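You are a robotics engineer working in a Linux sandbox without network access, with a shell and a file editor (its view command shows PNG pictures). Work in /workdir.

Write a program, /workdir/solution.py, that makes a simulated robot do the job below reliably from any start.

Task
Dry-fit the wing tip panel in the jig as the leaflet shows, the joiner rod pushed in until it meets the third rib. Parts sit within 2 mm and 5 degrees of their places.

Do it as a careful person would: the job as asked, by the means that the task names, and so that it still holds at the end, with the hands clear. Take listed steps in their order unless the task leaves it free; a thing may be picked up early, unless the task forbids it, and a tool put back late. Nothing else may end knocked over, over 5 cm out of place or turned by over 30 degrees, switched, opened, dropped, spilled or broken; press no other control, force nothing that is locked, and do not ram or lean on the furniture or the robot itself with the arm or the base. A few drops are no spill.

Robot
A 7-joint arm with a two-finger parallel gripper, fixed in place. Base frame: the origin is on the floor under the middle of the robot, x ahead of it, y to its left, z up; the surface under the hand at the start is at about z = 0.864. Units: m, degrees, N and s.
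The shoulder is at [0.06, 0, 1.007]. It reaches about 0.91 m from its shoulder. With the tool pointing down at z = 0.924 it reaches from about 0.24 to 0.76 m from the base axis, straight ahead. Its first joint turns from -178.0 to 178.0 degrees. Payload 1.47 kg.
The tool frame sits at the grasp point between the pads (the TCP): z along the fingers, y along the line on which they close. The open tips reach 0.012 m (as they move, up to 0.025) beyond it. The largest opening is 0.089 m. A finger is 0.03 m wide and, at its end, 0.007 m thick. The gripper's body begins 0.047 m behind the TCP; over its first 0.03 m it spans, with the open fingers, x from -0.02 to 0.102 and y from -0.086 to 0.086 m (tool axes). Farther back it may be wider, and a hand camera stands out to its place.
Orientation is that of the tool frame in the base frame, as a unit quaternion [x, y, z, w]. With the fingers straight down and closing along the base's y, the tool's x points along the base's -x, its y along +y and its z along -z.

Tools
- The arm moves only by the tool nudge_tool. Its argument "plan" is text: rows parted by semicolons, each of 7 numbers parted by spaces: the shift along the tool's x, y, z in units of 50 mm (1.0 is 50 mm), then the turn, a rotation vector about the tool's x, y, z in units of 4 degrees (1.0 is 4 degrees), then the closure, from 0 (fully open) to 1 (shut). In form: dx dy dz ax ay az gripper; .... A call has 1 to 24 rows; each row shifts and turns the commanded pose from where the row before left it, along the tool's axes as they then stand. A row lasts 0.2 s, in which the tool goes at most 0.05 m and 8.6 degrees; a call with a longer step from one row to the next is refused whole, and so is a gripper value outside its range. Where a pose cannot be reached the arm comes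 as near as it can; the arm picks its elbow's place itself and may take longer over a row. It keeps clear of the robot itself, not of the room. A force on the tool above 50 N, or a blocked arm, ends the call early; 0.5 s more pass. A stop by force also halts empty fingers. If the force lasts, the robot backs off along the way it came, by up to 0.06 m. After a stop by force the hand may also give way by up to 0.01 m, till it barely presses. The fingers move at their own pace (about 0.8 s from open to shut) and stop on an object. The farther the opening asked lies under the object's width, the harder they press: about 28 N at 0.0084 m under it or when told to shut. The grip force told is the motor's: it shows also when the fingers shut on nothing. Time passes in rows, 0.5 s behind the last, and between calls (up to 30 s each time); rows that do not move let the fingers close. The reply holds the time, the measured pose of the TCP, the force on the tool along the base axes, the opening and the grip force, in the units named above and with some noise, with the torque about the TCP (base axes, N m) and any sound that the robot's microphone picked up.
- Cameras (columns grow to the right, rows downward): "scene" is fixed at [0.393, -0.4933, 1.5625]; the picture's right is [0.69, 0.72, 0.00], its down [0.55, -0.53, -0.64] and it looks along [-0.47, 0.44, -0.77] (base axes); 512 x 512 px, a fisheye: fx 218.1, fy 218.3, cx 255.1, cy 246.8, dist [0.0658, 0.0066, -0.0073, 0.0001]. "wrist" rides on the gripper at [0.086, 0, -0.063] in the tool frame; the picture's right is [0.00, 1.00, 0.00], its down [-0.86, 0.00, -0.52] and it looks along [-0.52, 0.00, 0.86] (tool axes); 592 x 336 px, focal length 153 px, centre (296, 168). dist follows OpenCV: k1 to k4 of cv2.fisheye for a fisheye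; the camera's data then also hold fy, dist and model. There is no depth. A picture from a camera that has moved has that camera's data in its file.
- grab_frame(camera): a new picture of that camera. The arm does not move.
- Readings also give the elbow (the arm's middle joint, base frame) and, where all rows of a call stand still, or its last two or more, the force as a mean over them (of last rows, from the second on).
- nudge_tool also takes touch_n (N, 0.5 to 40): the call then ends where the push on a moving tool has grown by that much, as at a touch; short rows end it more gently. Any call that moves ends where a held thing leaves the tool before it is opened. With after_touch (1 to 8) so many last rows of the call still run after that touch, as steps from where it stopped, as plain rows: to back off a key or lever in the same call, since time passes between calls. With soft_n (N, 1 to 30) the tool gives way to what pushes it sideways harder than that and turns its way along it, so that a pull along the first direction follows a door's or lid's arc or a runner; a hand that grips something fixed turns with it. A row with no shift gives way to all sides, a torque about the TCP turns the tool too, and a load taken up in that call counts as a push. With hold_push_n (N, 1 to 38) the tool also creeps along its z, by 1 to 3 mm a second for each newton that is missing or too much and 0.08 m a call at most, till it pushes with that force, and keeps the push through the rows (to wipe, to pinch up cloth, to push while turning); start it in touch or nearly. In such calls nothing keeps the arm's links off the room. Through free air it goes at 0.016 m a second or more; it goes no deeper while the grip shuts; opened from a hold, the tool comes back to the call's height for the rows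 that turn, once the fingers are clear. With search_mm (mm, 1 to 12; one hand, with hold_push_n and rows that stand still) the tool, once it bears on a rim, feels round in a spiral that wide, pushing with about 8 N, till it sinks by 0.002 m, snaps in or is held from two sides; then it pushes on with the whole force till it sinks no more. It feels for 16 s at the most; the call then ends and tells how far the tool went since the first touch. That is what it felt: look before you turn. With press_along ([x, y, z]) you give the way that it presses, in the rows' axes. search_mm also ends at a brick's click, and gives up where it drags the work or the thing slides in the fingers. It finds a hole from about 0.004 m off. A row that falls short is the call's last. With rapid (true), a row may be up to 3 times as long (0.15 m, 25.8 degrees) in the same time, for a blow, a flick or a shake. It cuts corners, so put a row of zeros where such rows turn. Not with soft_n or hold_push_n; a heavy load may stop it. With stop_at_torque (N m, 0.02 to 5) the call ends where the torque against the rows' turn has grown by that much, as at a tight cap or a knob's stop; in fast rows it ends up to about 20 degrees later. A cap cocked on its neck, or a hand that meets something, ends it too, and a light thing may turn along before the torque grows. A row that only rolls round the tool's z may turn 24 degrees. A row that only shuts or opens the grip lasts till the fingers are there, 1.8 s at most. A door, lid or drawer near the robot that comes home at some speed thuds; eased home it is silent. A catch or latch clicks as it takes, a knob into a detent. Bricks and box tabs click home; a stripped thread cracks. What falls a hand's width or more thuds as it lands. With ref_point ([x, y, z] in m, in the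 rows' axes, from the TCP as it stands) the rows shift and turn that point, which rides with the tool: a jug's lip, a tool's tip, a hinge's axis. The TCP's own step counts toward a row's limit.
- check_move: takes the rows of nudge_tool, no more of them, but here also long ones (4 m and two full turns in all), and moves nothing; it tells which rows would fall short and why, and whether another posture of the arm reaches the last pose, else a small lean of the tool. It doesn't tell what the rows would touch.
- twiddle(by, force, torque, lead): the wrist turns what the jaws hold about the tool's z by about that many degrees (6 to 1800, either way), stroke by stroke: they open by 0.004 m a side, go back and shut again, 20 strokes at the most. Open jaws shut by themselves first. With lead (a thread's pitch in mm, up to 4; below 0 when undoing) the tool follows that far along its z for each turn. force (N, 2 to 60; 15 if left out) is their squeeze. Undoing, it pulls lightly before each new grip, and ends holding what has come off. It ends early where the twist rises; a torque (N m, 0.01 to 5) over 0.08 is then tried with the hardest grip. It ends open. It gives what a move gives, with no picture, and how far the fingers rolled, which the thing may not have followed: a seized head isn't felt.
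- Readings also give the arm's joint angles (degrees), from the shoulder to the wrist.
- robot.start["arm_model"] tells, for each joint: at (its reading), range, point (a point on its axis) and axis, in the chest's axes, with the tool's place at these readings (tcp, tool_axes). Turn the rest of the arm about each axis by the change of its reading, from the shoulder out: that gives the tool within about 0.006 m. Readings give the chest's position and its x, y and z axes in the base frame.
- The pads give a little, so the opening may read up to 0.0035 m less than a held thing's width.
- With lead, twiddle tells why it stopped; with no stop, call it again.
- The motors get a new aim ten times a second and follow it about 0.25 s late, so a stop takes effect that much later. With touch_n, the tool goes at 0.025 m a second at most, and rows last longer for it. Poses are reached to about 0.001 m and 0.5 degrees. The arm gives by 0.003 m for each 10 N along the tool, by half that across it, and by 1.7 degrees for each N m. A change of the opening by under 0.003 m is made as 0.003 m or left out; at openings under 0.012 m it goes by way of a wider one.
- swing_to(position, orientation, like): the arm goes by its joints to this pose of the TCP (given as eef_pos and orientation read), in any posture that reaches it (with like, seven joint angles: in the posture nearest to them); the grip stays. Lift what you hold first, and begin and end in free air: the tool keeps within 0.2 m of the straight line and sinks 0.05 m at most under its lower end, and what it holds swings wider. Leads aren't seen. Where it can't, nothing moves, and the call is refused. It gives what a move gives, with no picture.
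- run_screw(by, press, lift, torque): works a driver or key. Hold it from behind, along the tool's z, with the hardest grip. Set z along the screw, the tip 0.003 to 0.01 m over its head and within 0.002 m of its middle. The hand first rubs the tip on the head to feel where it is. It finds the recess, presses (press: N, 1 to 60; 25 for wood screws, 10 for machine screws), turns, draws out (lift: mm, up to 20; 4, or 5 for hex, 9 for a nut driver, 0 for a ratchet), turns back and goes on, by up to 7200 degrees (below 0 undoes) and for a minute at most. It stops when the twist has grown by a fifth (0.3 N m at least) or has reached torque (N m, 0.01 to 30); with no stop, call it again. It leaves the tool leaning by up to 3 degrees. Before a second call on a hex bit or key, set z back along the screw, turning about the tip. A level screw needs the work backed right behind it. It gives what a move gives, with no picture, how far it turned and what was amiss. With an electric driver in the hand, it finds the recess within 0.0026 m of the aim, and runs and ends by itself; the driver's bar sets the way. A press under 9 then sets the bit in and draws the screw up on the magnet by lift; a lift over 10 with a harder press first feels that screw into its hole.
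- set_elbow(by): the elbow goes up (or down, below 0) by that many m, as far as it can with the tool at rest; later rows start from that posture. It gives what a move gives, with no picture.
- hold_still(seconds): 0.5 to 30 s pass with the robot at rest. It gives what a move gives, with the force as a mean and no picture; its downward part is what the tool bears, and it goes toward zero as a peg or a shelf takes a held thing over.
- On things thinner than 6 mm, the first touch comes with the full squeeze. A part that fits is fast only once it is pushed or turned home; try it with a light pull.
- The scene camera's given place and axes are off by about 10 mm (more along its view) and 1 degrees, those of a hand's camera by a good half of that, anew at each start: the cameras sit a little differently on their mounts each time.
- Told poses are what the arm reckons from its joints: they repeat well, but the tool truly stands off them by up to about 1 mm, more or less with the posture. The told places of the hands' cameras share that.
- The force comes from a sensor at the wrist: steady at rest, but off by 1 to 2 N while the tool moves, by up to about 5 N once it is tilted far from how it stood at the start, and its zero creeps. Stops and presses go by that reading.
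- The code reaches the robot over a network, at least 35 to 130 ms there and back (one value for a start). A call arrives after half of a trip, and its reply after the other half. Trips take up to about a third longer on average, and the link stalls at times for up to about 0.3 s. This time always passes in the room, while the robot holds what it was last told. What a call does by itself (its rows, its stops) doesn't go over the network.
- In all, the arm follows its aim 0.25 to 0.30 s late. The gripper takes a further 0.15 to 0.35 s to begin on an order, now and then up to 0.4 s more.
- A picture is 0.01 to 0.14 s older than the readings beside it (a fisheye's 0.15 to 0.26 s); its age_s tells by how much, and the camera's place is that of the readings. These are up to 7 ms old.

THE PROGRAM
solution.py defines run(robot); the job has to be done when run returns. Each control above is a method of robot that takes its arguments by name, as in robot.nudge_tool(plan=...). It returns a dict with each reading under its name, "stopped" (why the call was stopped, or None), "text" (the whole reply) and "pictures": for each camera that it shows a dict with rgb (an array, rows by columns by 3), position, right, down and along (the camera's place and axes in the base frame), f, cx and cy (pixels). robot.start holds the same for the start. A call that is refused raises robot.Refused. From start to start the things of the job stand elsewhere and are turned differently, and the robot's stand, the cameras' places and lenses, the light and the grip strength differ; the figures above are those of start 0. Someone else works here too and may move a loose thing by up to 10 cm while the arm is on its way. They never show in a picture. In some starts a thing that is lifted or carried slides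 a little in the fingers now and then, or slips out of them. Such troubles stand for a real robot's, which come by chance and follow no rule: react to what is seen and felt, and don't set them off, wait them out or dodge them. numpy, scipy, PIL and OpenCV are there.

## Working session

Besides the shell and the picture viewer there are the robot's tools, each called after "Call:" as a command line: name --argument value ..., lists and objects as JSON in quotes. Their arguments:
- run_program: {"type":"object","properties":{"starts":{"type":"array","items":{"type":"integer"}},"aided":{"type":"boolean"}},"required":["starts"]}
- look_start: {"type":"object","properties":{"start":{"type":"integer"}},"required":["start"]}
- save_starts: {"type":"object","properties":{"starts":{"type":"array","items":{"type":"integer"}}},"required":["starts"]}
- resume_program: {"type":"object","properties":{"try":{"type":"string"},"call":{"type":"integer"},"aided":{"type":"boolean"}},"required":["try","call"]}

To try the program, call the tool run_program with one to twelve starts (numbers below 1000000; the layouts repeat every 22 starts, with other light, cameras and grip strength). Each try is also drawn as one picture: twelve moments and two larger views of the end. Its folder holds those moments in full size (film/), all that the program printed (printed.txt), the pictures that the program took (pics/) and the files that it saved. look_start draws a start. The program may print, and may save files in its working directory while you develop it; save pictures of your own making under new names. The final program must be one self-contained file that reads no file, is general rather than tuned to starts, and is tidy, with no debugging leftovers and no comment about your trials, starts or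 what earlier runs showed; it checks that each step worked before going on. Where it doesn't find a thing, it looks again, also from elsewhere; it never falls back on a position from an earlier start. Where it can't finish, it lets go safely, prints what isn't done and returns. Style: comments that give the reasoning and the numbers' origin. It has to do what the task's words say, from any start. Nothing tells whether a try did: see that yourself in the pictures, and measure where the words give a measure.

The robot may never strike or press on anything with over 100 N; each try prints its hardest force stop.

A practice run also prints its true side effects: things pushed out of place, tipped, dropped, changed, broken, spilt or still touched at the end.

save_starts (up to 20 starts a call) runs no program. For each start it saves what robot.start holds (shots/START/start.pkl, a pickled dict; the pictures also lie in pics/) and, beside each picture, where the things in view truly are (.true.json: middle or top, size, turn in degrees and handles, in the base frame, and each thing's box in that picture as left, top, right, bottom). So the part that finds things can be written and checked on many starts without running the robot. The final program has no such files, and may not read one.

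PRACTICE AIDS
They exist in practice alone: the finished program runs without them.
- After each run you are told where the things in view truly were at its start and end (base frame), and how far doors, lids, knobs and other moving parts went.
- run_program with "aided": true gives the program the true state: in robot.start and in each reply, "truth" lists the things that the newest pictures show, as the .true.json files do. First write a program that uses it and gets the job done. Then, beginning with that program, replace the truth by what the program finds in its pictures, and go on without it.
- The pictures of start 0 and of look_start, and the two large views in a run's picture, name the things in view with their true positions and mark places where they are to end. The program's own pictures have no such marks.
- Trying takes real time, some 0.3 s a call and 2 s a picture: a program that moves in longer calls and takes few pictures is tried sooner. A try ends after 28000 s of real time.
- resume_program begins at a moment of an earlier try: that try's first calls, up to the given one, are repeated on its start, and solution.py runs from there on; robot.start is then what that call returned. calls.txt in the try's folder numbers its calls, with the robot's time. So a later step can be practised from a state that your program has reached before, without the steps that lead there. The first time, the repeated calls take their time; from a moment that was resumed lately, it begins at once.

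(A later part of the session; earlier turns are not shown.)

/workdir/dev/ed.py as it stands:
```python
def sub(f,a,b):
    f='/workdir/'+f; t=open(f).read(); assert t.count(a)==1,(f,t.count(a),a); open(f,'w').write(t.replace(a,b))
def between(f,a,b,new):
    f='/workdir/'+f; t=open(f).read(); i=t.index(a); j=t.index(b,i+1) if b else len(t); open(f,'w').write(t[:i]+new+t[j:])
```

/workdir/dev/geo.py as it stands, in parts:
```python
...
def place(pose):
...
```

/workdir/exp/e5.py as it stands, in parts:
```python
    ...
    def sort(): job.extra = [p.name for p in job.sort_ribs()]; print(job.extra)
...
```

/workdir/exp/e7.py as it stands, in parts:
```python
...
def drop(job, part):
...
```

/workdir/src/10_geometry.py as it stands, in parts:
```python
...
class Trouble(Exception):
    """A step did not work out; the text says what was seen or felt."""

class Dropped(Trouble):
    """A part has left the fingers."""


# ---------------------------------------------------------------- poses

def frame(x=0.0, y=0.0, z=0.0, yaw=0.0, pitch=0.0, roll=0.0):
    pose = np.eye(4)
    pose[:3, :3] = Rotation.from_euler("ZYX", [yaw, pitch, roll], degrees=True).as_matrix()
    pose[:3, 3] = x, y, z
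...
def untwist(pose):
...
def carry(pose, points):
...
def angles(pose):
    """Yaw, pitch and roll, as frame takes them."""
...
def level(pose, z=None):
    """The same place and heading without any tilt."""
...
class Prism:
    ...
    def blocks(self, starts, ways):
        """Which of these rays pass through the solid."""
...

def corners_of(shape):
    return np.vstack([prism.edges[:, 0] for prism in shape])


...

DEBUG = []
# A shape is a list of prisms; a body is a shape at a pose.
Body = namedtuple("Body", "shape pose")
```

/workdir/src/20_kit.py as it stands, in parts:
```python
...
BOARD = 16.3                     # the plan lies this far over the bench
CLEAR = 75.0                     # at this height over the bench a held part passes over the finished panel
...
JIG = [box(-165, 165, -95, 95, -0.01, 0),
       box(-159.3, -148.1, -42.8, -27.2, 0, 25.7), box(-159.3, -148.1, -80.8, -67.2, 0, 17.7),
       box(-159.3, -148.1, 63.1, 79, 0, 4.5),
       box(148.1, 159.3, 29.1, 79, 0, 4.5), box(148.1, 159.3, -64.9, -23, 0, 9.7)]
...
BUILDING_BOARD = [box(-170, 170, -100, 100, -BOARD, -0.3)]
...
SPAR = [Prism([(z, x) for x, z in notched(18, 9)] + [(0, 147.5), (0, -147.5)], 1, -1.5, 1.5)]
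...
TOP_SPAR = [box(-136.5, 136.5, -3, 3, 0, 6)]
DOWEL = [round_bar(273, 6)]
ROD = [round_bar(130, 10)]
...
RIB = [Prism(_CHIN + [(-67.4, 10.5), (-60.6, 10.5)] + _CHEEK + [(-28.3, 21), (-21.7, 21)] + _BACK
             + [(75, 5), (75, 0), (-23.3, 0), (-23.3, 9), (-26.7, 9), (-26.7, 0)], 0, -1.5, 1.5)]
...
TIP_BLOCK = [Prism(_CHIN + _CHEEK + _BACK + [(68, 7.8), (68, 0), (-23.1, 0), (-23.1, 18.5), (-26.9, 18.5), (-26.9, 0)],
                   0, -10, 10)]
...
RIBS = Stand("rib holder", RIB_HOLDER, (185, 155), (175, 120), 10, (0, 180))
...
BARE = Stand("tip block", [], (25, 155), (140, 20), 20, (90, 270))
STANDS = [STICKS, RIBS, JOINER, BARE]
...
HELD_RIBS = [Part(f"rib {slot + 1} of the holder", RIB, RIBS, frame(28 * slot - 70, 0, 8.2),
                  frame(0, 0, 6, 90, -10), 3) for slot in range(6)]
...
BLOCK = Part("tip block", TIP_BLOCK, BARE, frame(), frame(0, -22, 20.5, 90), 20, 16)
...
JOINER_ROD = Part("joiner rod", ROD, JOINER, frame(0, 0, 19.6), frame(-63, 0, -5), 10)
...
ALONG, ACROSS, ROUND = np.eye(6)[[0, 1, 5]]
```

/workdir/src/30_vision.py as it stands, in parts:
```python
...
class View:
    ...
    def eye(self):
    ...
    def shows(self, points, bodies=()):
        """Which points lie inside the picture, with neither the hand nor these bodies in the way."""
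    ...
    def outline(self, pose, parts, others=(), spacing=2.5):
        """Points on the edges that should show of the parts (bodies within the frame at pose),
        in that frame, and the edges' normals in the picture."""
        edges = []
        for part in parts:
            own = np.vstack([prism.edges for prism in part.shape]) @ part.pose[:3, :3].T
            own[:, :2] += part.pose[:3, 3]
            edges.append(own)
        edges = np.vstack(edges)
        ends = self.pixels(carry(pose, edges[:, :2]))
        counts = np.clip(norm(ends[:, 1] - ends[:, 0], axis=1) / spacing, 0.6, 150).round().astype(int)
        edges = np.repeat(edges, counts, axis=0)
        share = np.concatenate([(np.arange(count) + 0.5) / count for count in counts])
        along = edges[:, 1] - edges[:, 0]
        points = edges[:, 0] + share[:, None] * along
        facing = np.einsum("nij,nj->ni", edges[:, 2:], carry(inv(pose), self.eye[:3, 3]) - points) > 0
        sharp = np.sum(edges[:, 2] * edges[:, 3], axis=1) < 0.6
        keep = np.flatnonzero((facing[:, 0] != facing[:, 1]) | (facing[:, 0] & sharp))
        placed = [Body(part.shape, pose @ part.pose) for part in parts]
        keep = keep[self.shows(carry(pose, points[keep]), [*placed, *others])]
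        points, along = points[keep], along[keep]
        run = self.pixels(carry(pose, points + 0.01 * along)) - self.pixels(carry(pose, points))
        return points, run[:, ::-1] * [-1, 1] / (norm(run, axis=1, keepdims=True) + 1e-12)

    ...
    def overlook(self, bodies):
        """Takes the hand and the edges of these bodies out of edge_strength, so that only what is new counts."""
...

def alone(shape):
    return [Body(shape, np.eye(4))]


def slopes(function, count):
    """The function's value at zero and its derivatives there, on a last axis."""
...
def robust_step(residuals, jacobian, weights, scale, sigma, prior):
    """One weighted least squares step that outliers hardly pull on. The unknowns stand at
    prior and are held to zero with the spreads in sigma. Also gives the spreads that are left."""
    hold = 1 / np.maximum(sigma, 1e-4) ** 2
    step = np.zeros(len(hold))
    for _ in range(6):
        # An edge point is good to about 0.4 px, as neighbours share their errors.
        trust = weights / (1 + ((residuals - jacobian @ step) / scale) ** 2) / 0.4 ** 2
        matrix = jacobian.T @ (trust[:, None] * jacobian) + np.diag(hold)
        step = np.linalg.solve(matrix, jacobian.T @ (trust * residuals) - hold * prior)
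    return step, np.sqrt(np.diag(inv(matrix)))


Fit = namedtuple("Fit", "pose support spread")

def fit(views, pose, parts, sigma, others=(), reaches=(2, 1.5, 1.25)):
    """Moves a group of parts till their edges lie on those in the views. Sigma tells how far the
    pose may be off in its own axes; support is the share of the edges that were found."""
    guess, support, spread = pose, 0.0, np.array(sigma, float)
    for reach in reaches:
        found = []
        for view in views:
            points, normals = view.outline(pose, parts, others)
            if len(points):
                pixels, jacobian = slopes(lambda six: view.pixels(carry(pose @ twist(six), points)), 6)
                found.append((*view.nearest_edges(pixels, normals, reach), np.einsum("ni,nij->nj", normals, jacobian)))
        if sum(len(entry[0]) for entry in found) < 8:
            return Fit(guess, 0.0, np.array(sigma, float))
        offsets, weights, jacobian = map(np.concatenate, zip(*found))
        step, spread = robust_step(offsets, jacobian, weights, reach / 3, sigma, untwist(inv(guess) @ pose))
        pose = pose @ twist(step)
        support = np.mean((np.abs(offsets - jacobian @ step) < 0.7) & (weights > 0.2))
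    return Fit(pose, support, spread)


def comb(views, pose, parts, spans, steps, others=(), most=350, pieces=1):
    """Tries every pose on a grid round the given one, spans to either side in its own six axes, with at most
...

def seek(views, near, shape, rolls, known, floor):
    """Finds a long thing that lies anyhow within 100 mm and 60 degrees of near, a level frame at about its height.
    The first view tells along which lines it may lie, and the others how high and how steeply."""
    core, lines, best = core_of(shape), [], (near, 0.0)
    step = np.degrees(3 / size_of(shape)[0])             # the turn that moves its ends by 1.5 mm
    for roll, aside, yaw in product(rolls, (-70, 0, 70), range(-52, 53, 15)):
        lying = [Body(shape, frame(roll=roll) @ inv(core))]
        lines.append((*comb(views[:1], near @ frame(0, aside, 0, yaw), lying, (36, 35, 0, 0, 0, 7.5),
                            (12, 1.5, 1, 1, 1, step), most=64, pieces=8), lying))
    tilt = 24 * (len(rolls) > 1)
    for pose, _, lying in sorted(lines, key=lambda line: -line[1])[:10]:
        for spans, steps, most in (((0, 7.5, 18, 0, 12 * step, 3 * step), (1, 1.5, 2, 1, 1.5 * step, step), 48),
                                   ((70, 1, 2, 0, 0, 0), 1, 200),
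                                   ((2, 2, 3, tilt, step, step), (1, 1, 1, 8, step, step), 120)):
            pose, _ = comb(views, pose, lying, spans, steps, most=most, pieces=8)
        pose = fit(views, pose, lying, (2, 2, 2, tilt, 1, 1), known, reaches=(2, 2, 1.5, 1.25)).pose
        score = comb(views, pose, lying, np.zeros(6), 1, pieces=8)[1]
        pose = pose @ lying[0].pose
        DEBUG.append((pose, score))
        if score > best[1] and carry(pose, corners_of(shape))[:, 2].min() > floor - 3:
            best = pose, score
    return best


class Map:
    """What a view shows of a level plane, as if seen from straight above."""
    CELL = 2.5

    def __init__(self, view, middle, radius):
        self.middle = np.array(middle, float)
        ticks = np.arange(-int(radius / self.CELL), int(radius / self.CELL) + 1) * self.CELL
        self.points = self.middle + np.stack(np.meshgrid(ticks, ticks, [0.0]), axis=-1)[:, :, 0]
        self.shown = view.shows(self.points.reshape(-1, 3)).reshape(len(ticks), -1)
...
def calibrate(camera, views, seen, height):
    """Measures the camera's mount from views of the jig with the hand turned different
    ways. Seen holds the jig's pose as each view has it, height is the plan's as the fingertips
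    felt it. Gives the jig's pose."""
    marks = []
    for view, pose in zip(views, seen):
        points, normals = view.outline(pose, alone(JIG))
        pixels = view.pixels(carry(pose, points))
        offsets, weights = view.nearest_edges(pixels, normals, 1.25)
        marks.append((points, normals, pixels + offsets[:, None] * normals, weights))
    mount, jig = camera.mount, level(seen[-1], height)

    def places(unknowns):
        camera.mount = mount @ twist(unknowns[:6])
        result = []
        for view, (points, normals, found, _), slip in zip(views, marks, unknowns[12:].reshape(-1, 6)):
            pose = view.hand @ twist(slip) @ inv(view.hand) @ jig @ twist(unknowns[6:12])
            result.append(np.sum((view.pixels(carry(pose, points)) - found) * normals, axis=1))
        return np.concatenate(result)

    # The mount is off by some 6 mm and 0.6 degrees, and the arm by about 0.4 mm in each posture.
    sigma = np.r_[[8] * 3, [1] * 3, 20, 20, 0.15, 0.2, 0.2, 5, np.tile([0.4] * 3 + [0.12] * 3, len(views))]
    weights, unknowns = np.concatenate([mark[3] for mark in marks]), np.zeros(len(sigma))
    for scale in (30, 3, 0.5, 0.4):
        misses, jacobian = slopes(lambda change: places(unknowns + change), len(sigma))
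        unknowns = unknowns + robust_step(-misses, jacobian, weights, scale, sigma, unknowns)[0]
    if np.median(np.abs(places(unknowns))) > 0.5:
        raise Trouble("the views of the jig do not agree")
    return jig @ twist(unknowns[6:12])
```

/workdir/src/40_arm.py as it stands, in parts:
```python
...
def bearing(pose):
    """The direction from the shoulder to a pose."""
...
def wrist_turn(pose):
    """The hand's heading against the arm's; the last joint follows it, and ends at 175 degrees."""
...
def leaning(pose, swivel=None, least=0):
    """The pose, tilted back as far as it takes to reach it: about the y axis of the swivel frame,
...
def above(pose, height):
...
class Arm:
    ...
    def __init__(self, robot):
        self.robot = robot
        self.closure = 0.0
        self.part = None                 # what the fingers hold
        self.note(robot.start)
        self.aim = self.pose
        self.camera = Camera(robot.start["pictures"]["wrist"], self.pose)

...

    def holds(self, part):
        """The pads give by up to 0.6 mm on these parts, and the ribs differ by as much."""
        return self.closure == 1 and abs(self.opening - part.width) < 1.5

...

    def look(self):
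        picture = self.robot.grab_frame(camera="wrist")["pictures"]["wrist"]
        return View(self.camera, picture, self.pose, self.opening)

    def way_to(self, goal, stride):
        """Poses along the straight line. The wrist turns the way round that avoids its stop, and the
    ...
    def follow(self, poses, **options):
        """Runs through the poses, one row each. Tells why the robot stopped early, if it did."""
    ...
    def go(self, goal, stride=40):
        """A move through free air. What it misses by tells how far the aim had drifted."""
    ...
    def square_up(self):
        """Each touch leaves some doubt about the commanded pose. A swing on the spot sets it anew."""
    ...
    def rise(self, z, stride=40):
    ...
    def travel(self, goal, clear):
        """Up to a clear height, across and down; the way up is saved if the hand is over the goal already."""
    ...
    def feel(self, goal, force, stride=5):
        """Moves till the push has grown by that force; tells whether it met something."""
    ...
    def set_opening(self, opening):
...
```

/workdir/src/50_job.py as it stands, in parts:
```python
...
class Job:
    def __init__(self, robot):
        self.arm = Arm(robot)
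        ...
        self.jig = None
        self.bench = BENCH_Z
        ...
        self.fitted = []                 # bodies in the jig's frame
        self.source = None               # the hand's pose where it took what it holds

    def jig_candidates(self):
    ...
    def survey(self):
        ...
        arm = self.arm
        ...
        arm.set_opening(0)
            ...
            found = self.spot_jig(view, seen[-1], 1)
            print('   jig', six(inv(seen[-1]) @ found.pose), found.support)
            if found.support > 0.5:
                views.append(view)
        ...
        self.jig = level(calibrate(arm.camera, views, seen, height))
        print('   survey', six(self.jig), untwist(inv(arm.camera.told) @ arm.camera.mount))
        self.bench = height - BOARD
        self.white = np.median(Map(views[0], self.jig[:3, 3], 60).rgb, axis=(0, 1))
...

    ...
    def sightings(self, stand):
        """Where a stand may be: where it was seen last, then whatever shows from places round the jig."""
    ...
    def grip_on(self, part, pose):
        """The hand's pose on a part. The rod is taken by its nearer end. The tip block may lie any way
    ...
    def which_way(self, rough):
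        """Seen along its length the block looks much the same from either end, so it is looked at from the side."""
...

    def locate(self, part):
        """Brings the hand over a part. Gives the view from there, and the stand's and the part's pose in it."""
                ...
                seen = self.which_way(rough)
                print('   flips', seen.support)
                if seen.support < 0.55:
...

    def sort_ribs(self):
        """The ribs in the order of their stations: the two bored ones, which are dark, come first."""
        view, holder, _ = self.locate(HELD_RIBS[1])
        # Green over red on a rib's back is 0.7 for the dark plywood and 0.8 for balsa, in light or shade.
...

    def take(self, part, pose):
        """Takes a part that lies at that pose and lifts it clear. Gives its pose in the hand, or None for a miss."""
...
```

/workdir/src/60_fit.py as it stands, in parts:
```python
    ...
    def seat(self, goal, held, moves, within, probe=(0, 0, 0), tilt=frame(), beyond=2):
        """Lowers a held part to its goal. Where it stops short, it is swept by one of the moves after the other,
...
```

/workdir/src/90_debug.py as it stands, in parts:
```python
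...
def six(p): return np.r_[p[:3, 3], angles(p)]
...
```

```bash
cd /workdir; python3 - <<'E'
exec(open('dev/ed.py').read())
# ---- geometry
between('src/10_geometry.py','class Dropped','# ----','''class Dropped(Trouble):
    """A part has left the fingers; pose tells where it was when that was noticed."""

    def __init__(self, part, pose):
        super().__init__(f"the {part.name} slipped out of the fingers")
        self.pose = pose


''')
between('src/10_geometry.py','def corners_of','DEBUG = []','''def points_on(shape):
    """Points along all edges, at most 3 mm apart."""
    edges = np.vstack([prism.edges for prism in shape])
    return np.vstack([np.linspace(start, end, int(norm(end - start) / 3) + 2) for start, end in edges[:, :2]])


def core_of(shape):
    """The frame in the middle of a shape, with x along its length."""
    low, high = points_on(shape).min(axis=0), points_on(shape).max(axis=0)
    return frame(*(low + high) / 2, 90 * np.argmax(high - low))


def size_of(shape):
    """Length, width and height."""
    return np.ptp(carry(inv(core_of(shape)), points_on(shape)), axis=0)


''')
sub('src/10_geometry.py','DEBUG = []\n','DEBUG = []  #D\n')
sub('src/10_geometry.py','''Body = namedtuple("Body", "shape pose")
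''','''Body = namedtuple("Body", "shape pose")


def alone(shape):
    return [Body(shape, np.eye(4))]


def placed(pose, bodies):
    return [Body(body.shape, pose @ body.pose) for body in bodies]
''')
sub('src/30_vision.py','''def alone(shape):
    return [Body(shape, np.eye(4))]


''','')
sub('src/30_vision.py','''        placed = [Body(part.shape, pose @ part.pose) for part in parts]
        keep = keep[self.shows(carry(pose, points[keep]), [*placed, *others])]''','''        keep = keep[self.shows(carry(pose, points[keep]), [*placed(pose, parts), *others])]''')
between('src/30_vision.py','def seek(','class Map','''def seek(views, near, shape, known):
    """Finds a long thing that lies anyhow within 100 mm and 60 degrees of the level frame near, and up to 36 mm over it.
    The first view tells along which lines it may lie, the others how high and how steeply. Gives pose and score."""
    core, (length, width, height) = core_of(shape), size_of(shape)
    step = np.degrees(3 / length)                        # the turn that moves its ends by 1.5 mm
    # What is higher than wide may have fallen over, and what is thin besides may lean on something.
    rolls, tilt = ((0, 90, -90, 45, -45), 24) if height > 3 * width else ((0, 90, -90) if height > width else (0,), 0)
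    lines, found = [], []
    for roll, aside, yaw in product(rolls, (-70, 0, 70), range(-52, 53, 15)):
        lying = [Body(shape, frame(roll=roll) @ inv(core))]
        start = near @ frame(0, aside, 18 + (width if roll else height) / 2, yaw)
        lines.append((*comb(views[:1], start, lying, (36, 35, 0, 0, 0, 7.5), (12, 1.5, 1, 1, 1, step), most=64, pieces=8), lying))
    for pose, _, lying in sorted(lines, key=lambda line: -line[1])[:10]:
        for spans, steps, most in (((0, 7.5, 18, 0, 12 * step, 3 * step), (1, 1.5, 2, 1, 1.5 * step, step), 48),
                                   ((70, 1, 0, 0, 0, 0), 1, 200),
                                   ((2, 2, 1, tilt, step, step), (1, 1, 1, 8, step, step), 120)):
            pose, _ = comb(views, pose, lying, spans, steps, most=most, pieces=8)
        pose = fit(views, pose, lying, (2, 1, 1, tilt / 4, 0.5, 0.5), known, reaches=(2, 2, 1.5, 1.25)).pose
        found.append((pose @ lying[0].pose, comb(views, pose, lying, np.zeros(6), 1, pieces=8)[1]))
    DEBUG[:] = found  #D
    return max(found, key=lambda find: find[1])


''')
# ---- arm
sub('src/40_arm.py','''        self.part = None                 # what the fingers hold
''','''        self.hold(None)
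''')
between('src/40_arm.py','    def holds(','    def look(','''    def fits(self, width):
        """Whether the fingers have shut on that width. The pads give by up to 0.6 mm, and the ribs differ by as much."""
        return self.closure == 1 and abs(self.opening - width) < 1.5

    def hold(self, part, held=None):
        """From now on the fingers are watched. Held is the part's pose in the hand."""
        self.part, self.held, self.width = part, held, self.opening if part else None

    def check_hold(self):
        if self.part and not self.fits(self.width):
            # A part that has only turned between the pads stops them again; empty fingers run shut.
            part, held = self.part, self.held
            self.hold(None)
            self.grip(0)
            if self.fits(0):
                raise Dropped(part, self.pose @ held)
            self.hold(part, held)

''')
# ---- job
f='src/50_job.py'
sub(f,'''        self.source = None               # the hand's pose where it took what it holds
''','')
sub(f,"found.support)\n            if found.support > 0.5","found.support)  #D\n            if found.support > 0.5")
sub(f,"@ arm.camera.mount))\n","@ arm.camera.mount))  #D\n")
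sub(f,"print('   flips', seen.support)","print('   flips', seen.support)  #D")
between(f,'    def locate(','    def sort_ribs','''    def visit(self, part):
        """Brings the hand over a part's place on its stand. Gives the view from there and the stand's pose in it."""
        arm, load = self.arm, self.load(part.stand)
        for rough in self.sightings(part.stand):
            if part is BLOCK:
                seen = self.which_way(rough)
                print('   flips', seen.support)  #D
                if seen.support < 0.55:
                    continue
                rough = level(seen.pose, rough[2, 3])
            arm.set_opening(part.width + part.play)
            arm.travel(leaning(above(self.grip_on(part, rough @ part.stored), 45)), self.bench + CLEAR)
            view = arm.look()
            # The search spans more than the 28 mm from slot to slot, by which the holder is easily mistaken.
            pose, _ = comb([view], rough, load, (36, 8, 0, 0, 0, 3), 1)
            stand = fit([view], pose, load, (3, 3, 1, 0.2, 0.2, 1))
            print(part.name, 'stand', six(inv(rough) @ stand.pose), stand.support)  #D
            if stand.support > 0.6:
                self.stands[part.stand.name] = level(stand.pose, rough[2, 3])
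                return view, stand.pose
        raise Trouble(f"the {part.stand.name} is nowhere to be seen")

    def in_place(self, views, part, stand):
        """A part as it lies in its place on a stand. It has little play there, except along its length."""
        core = core_of(part.shape)
        body = [Body(part.shape, inv(core))]
        others = placed(stand, [body for body in self.load(part.stand) if body.pose is not part.stored])
        pose, _ = comb(views, stand @ part.stored @ core, body, (10, 1, 0, 0, 0, 0), 0.5, others)
        seen = fit(views, pose, body, (1, 1, 0.3, 0.2, 0.3, 0.5), others)
        print('   part', six(inv(stand @ part.stored @ core) @ seen.pose), seen.support)  #D
        return Fit(level(seen.pose @ inv(core)), seen.support)

''')
sub(f,'view, holder, _ = self.locate(HELD_RIBS[1])','view, holder = self.visit(HELD_RIBS[1])')
between(f,'    def take(',None,'''    def close_on(self, grip, opening):
        """Comes down to a grip with the fingers that far apart, and shuts them unless something is in the way."""
        arm = self.arm
        arm.set_opening(opening)
        arm.travel(leaning(above(grip, 28)), self.bench + CLEAR)
        if not arm.feel(grip, 3) or arm.pose[2, 3] < grip[2, 3] + 2:
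            arm.grip(0)
        print('   grip', arm.opening, arm.force, six(inv(grip) @ arm.pose))  #D

    def lift(self, part, held):
        arm = self.arm
        arm.hold(part, held)
        arm.go(leaning(above(arm.aim, 25)), 8)
        arm.rise(self.bench + CLEAR)

    def take(self, part, pose):
        """Takes a part that lies at that pose and lifts it clear. Tells whether the fingers got it."""
        arm = self.arm
        grip = self.grip_on(part, pose)
        if part is JOINER_ROD and (inv(pose) @ grip)[0, 3] > 0:
            pose = pose @ frame(yaw=180)
        self.close_on(grip, part.width + part.play)
        if not arm.fits(part.width):
            self.release(part.width + part.play)
            return False
        # The jaws centre the part and square it; its place along and between them stays as it lay.
        hold = inv(pose) @ arm.pose
        square = frame(yaw=90 * round(angles(hold)[0] / 90))
        hold = inv(square) @ hold
        self.waiting = [other for other in self.waiting if other is not part]
        self.lift(part, inv(square @ frame(hold[0, 3], 0, hold[2, 3], pitch=angles(hold)[1])))
        return True

    def pick(self, part):
        """Fetches a part from its stand. If it is not seen there, or the fingers miss it, it is searched for."""
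        for attempt in range(4):
            view, stand = self.visit(part)
            seen = self.in_place([view], part, stand)
            if self.take(part, seen.pose if seen.support > 0.4 and attempt % 2 == 0 else self.recover(part, seen.pose)):
                return
        raise Trouble(f"the fingers did not get hold of the {part.name}")

    def release(self, opening):
        self.arm.hold(None)
        self.arm.grip(opening)
        self.withdraw()

    def withdraw(self):
        arm = self.arm
        arm.follow(arm.way_to(above(arm.aim, 25), 10))
        arm.square_up()
        arm.rise(self.bench + CLEAR)
''')
sub('src/30_vision.py','Fit = namedtuple("Fit", "pose support spread")','Fit = namedtuple("Fit", "pose support")')
sub('src/30_vision.py','guess, support, spread = pose, 0.0, np.array(sigma, float)','guess, support = pose, 0.0')
sub('src/30_vision.py','Fit(guess, 0.0, np.array(sigma, float))','Fit(guess, 0.0)')
sub('src/30_vision.py','step, spread = robust_step','step = robust_step')
sub('src/30_vision.py','Fit(pose, support, spread)','Fit(pose, support)')
sub('src/30_vision.py','''in sigma. Also gives the spreads that are left."""''','''in sigma."""''')
sub('src/30_vision.py','return step, np.sqrt(np.diag(inv(matrix)))','return step')
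sub('src/30_vision.py','sigma, unknowns)[0]','sigma, unknowns)')
E
cat > src/55_recover.py <<'E'

    # ------------------------------------------------------------ bringing back what has strayed

    def surroundings(self):
        """All that is known to stand on the bench."""
        bodies = placed(self.jig, alone(JIG + BUILDING_BOARD) + self.fitted)
        for stand in STANDS:
            if stand.name in self.stands:
                bodies += placed(self.stands[stand.name], self.load(stand))
        return bodies

    def look_over(self, line):
        """Three views that step across a line toward the jig. They keep away from the shelves beyond the tip end
        of the bench, and from the leaflet's ledge."""
        arm, views = self.arm, []
        arm.set_opening(0)
        for aside in np.copysign([0, 40, 80], (inv(line) @ self.jig)[1, 3]):
            spot = self.jig @ frame(*np.clip(carry(inv(self.jig) @ line, [0, aside, 0])[:2], (-480, -280), (390, 60)))
            arm.travel(leaning(frame(*spot[:2, 3], self.bench + 85, bearing(spot)) @ frame(-40)), self.bench + CLEAR)
            views.append(arm.look())
        return views

    def search(self, part, pose):
        """Finds a part that was last at that pose. Gives its pose, and whether that is its place on its stand.
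        A faint find counts only when it comes up again in views from right over it."""
        core, stand = core_of(part.shape), part.stand
        line = level(pose @ core)
        lines = [line] + [line @ frame(*move) for move in ((0, 0, 0, 180), (0, 90), (0, -90), (0, 0, 0, 90), (0, 0, 0, -90))]
        lines.insert(1, self.stands[stand.name] @ part.stored @ core)
        for _ in range(10):
            line = lines.pop(0)
            views = self.look_over(line)
            if stand.shape:
                # What has dropped on the stand may have shifted it.
                rough, _ = comb(views, self.stands[stand.name], self.load(stand), (8, 8, 0, 0, 0, 4), 1, most=120)
                seen = fit(views, rough, self.load(stand), (2, 2, 0.5, 0.1, 0.1, 1))
                print('   stand', six(inv(self.stands[stand.name]) @ seen.pose), seen.support)  #D
                if seen.support > 0.55:
                    self.stands[stand.name] = level(seen.pose, self.bench)
                    seen = self.in_place(views, part, seen.pose)
                    if seen.support > 0.6:
                        return seen.pose, True
            known = self.surroundings()
            for view in views:
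                view.overlook(known)
            over_jig = np.all(np.abs((inv(self.jig) @ line)[:2, 3]) < (165, 80))
            near, finds = level(line, self.bench + BOARD * over_jig), []
            for first in range(3):
                finds.append(seek(views[first:] + views[:first], near, part.shape, known))
                found, score = max(finds, key=lambda find: find[1])
                print('   seek', six(inv(self.jig) @ finds[-1][0] @ core), finds[-1][1], np.sort([find[1] for find in DEBUG])[::-1])  #D
                if score > 0.48:
                    return found, False
            if score > 0.27:
                if norm(untwist(inv(line) @ level(found @ core))[[1, 5]]) < 2.5:
                    return found, False
                lines.insert(0, level(found @ core))
            if not lines:
                break
        raise Trouble(f"the {part.name} is nowhere to be seen")

    def hindrance(self, hand, opening):
        """How many points of the fingers' undersides would meet something on the way down to that pose."""
        profile = [(0, 0), (2.8, 0), (5.6, 0), (8.4, 0), (11.2, 7), (14, 7), (16.8, 20)]
        feet = carry(hand, [(x, side * (opening / 2 + y), z + 1.2) for x in np.linspace(-16.5, 16.5, 12)
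                            for side in (1, -1) for y, z in profile])
        met = np.zeros(len(feet), bool)
        for body in self.surroundings():
            for prism in body.shape:
                met |= prism.blocks(carry(inv(body.pose), feet), np.tile(body.pose[2, :3], (len(feet), 1)))
        return met.sum()

    def grab(self, part, pose, line):
        """Shuts the fingers across a part that lies along that line, where they find most room.
        Gives the hand's pose on the part as it was seen; the jaws make that true by centring it."""
        points, grips = carry(inv(line) @ pose, points_on(part.shape)), []
        reach = size_of(part.shape)[0] / 2 - 8
        for play, x in product((11, 6), sorted(np.arange(-reach, reach + 1, 5), key=abs)):
            section = points[np.abs(points[:, 0] - x) < 15]
            low, high = section.min(axis=0), section.max(axis=0)
            z = max(low[2] - 0.7, high[2] - 14, self.bench + 0.7 - line[2, 3])
            hand = min((line @ frame(x, (low[1] + high[1]) / 2, z, yaw) for yaw in (0, 180)), key=lambda hand: abs(wrist_turn(hand)))
            grips.append((leaning(hand), high[1] - low[1] + play))
        grip, opening = min(grips, key=lambda grip: self.hindrance(*grip))
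        print('   grab', six(inv(line) @ grip), opening, self.hindrance(grip, opening))  #D
        self.close_on(grip, opening)
        return above(grip, self.arm.pose[2, 3] - grip[2, 3])

    def set_down(self, goal, moves=(), start=frame(z=20)):
        """Sets the held part's core down at the goal, and lets go."""
        arm, part = self.arm, self.arm.part
        held = arm.held @ core_of(part.shape)
        line = held @ frame(roll=-angles(inv(level(arm.pose)) @ arm.pose @ held)[2] * (not moves))
        arm.travel(goal @ start @ inv(line), self.bench + CLEAR)
        if not arm.feel(goal @ frame(z=1) @ inv(line), 2, 3) or moves:
            self.seat(goal, line, moves, 3, beyond=5)
        self.release(arm.opening + part.play - 3)

    def stow(self):
        """Sets the held part down in its place on its stand, and gives that place. The tip block's is from then on
        the floor of the emptied rib holder, which is free and within easy reach."""
        arm, part = self.arm, self.arm.part
        if part is BLOCK:
            rests = (self.stands[RIBS.name] @ frame(0, -6, 7.7, yaw) for yaw in (90, -90))
            self.stands[BARE.name] = max(rests, key=lambda pose: (inv(self.jig) @ pose @ inv(arm.held))[0, 0])
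        goal = self.stands[part.stand.name] @ part.stored
        if part.shape in (SPAR, TOP_SPAR, DOWEL, ROD):           # these are the same either way round
            goal = min((goal, goal @ frame(yaw=180)), key=lambda goal: abs(wrist_turn(goal @ inv(arm.held))))
        self.set_down(goal @ core_of(part.shape), [1.5 * ACROSS, ROUND, 2.5 * ACROSS])
        self.waiting.append(part)
        return goal

    def scoop(self, part, line, side):
        """Takes a rib or the spar by its faces. It lies along that line, with its top over the board's front edge.
        With the hand leaning 35 degrees, the lower finger gets under the overhang and tips it up."""
        arm, (_, thickness, height) = self.arm, size_of(part.shape)
        x, y = (inv(self.jig) @ line)[:2, 3]
        foot = level(line, self.jig[2, 3]) @ frame(-x, height / 2)
        # The finger keeps 2 mm off the board, and the upper one starts 2 mm over the part.
        sine, cosine, lean = np.sin(np.radians(35)), np.cos(np.radians(35)), frame(roll=35)
        depth = min(11, (FRONT_EDGE - (y - height / 2) - 2) / sine)
        opening = (depth * cosine + thickness + 2.5) / sine
        facing = frame(yaw=90 - 90 * side)
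        under = foot @ frame(0, -height) @ lean @ frame(0, opening / 2 + 1, -depth) @ facing
        arm.set_opening(opening)
        arm.travel(under @ frame(z=30), self.bench + CLEAR)
        touched = arm.feel(under, 2)
        print('   under', depth, opening, touched, six(inv(under) @ arm.pose), arm.force)  #D
        arm.feel(foot @ lean @ frame(0, thickness / 2, height - depth) @ facing, 4, 2)
        arm.grip(0)
        print('   scoop', arm.opening, arm.force)  #D
        if arm.fits(part.width):
            arm.hold(part, frame(side * x, 0, depth - height / 2) @ inv(core_of(part.shape)))
        else:
            arm.grip(opening)
        arm.go(arm.aim @ frame(z=25), 8)
        arm.rise(self.bench + CLEAR)

    def stand_up(self, line, side):
        """Stands the tip block up from its side. The hand takes it leaning 18 degrees one way and ends leaning 40
        the other, which is past the 47 degrees at which the block tips onto its underside. Gives its new pose."""
        arm, (_, thickness, height), core = self.arm, size_of(TIP_BLOCK), core_of(TIP_BLOCK)
        # One fingertip meets the crown low down, and the other pad the far upper edge, 30 mm from it.
        grip = line @ frame(-20 * side, -height / 2, 6.5 - thickness / 2, roll=18) @ frame(0, 15)
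        grip = min((grip, grip @ frame(yaw=180)), key=lambda hand: abs(wrist_turn(hand)))
        self.close_on(grip, 40)
        if not 25 < arm.opening < 33:
            self.release(40)
            return line @ frame(yaw=90 - 90 * side, roll=90 * side) @ inv(core)
        hinge = inv(grip) @ line @ frame(0, height / 2, -thickness / 2)
        goal = self.stands[RIBS.name] @ frame(0, 8, 7.7, 180)
        arm.hold(BLOCK, inv(grip) @ line @ inv(core))
        arm.go(above(arm.aim, 12), 8)
        arm.go(above(goal, 12) @ frame(roll=-58) @ inv(hinge))
        arm.feel(above(goal, -6) @ frame(roll=-58) @ inv(hinge), 2, 3)
        print('   hinge', six(inv(goal) @ arm.pose @ hinge))  #D
        arm.hold(None)
        arm.grip(38)
        arm.follow(arm.way_to(arm.aim @ frame(z=30), 3))
        self.withdraw()
        return goal @ frame(0, thickness / 2, height / 2, 90 - 90 * side) @ inv(core)

    def bring_back(self, part, pose):
        """The next move that brings a strayed part nearer to its place. Gives the pose that it should have then.
        One that lies on its side is first laid where it can be turned up: the tip block on the rib holder's floor,
        the others over the board's front edge."""
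        arm, core, (_, thickness, height) = self.arm, core_of(part.shape), size_of(part.shape)
        yaw, pitch, roll = angles(pose @ core)
        side = 1 if roll > 0 or abs(roll) < 10 else -1
        # The line runs along the part, in the sense in which a fallen part's top points to the right.
        sloping = frame(*(pose @ core)[:3, 3], yaw, pitch)
        line = level(sloping) @ frame(yaw=90 - 90 * side)
        if part is BLOCK:
            bed = self.stands[RIBS.name] @ frame(0, -6, 7.7 + thickness / 2, 180)
        else:
            # A rib's weight acts 10 mm from its underside and the spar's 9, so they keep 3 mm more on the board.
            bed = self.jig @ frame(0, FRONT_EDGE + height / 2 - (12 if part.shape is RIB else 6.5), thickness / 2)
        off = six_of(inv(bed) @ line)
        print('   off the bed', off, roll)  #D
        if abs(roll) > 75 and np.all(np.abs(off[:4]) < ((30, 8, 4, 10) if part is BLOCK else (55, 2.5, 2.5, 2.5))):
            if part is BLOCK:
                return self.stand_up(line, side)
            self.scoop(part, line, side)
            return self.stow() if arm.part else pose
        grip = self.grab(part, pose, line)
        if arm.closure < 1 or arm.fits(0):
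            self.release(arm.opening + part.play * arm.closure // 1)
            return pose
        if part is not BLOCK and arm.fits(part.width):
            self.lift(part, inv(grip) @ sloping @ inv(core))
            return self.stow()
        self.lift(part, inv(grip) @ pose)
        if part is not BLOCK:
            # The fingers come down between two stations, with the crown near the middle of the jig.
            x = (inv(line) @ grip)[0, 3]
            bed = bed @ frame(50 * round((x + 25 * side) / 50) - x)
        self.set_down(bed, inv(grip) @ sloping @ frame(yaw=90 - 90 * side), start=frame(0, -8, 20))
        return bed @ inv(line) @ pose

    def recover(self, part, pose):
        """Brings a part that has dropped or been moved back onto its stand. Gives its pose there."""
        for _ in range(8):
            self.waiting = [other for other in self.waiting if other is not part]
            pose, home = self.search(part, pose)
            if part is BLOCK and pose[2, 2] > 0.9:
                home, self.stands[BARE.name] = True, level(pose)
            if home:
                self.waiting.append(part)
                return level(pose)
            try:
                pose = self.bring_back(part, pose)
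            except Dropped as drop:
                pose = drop.pose
        raise Trouble(f"the {part.name} could not be brought back")
E
```

```text
(no output)
```

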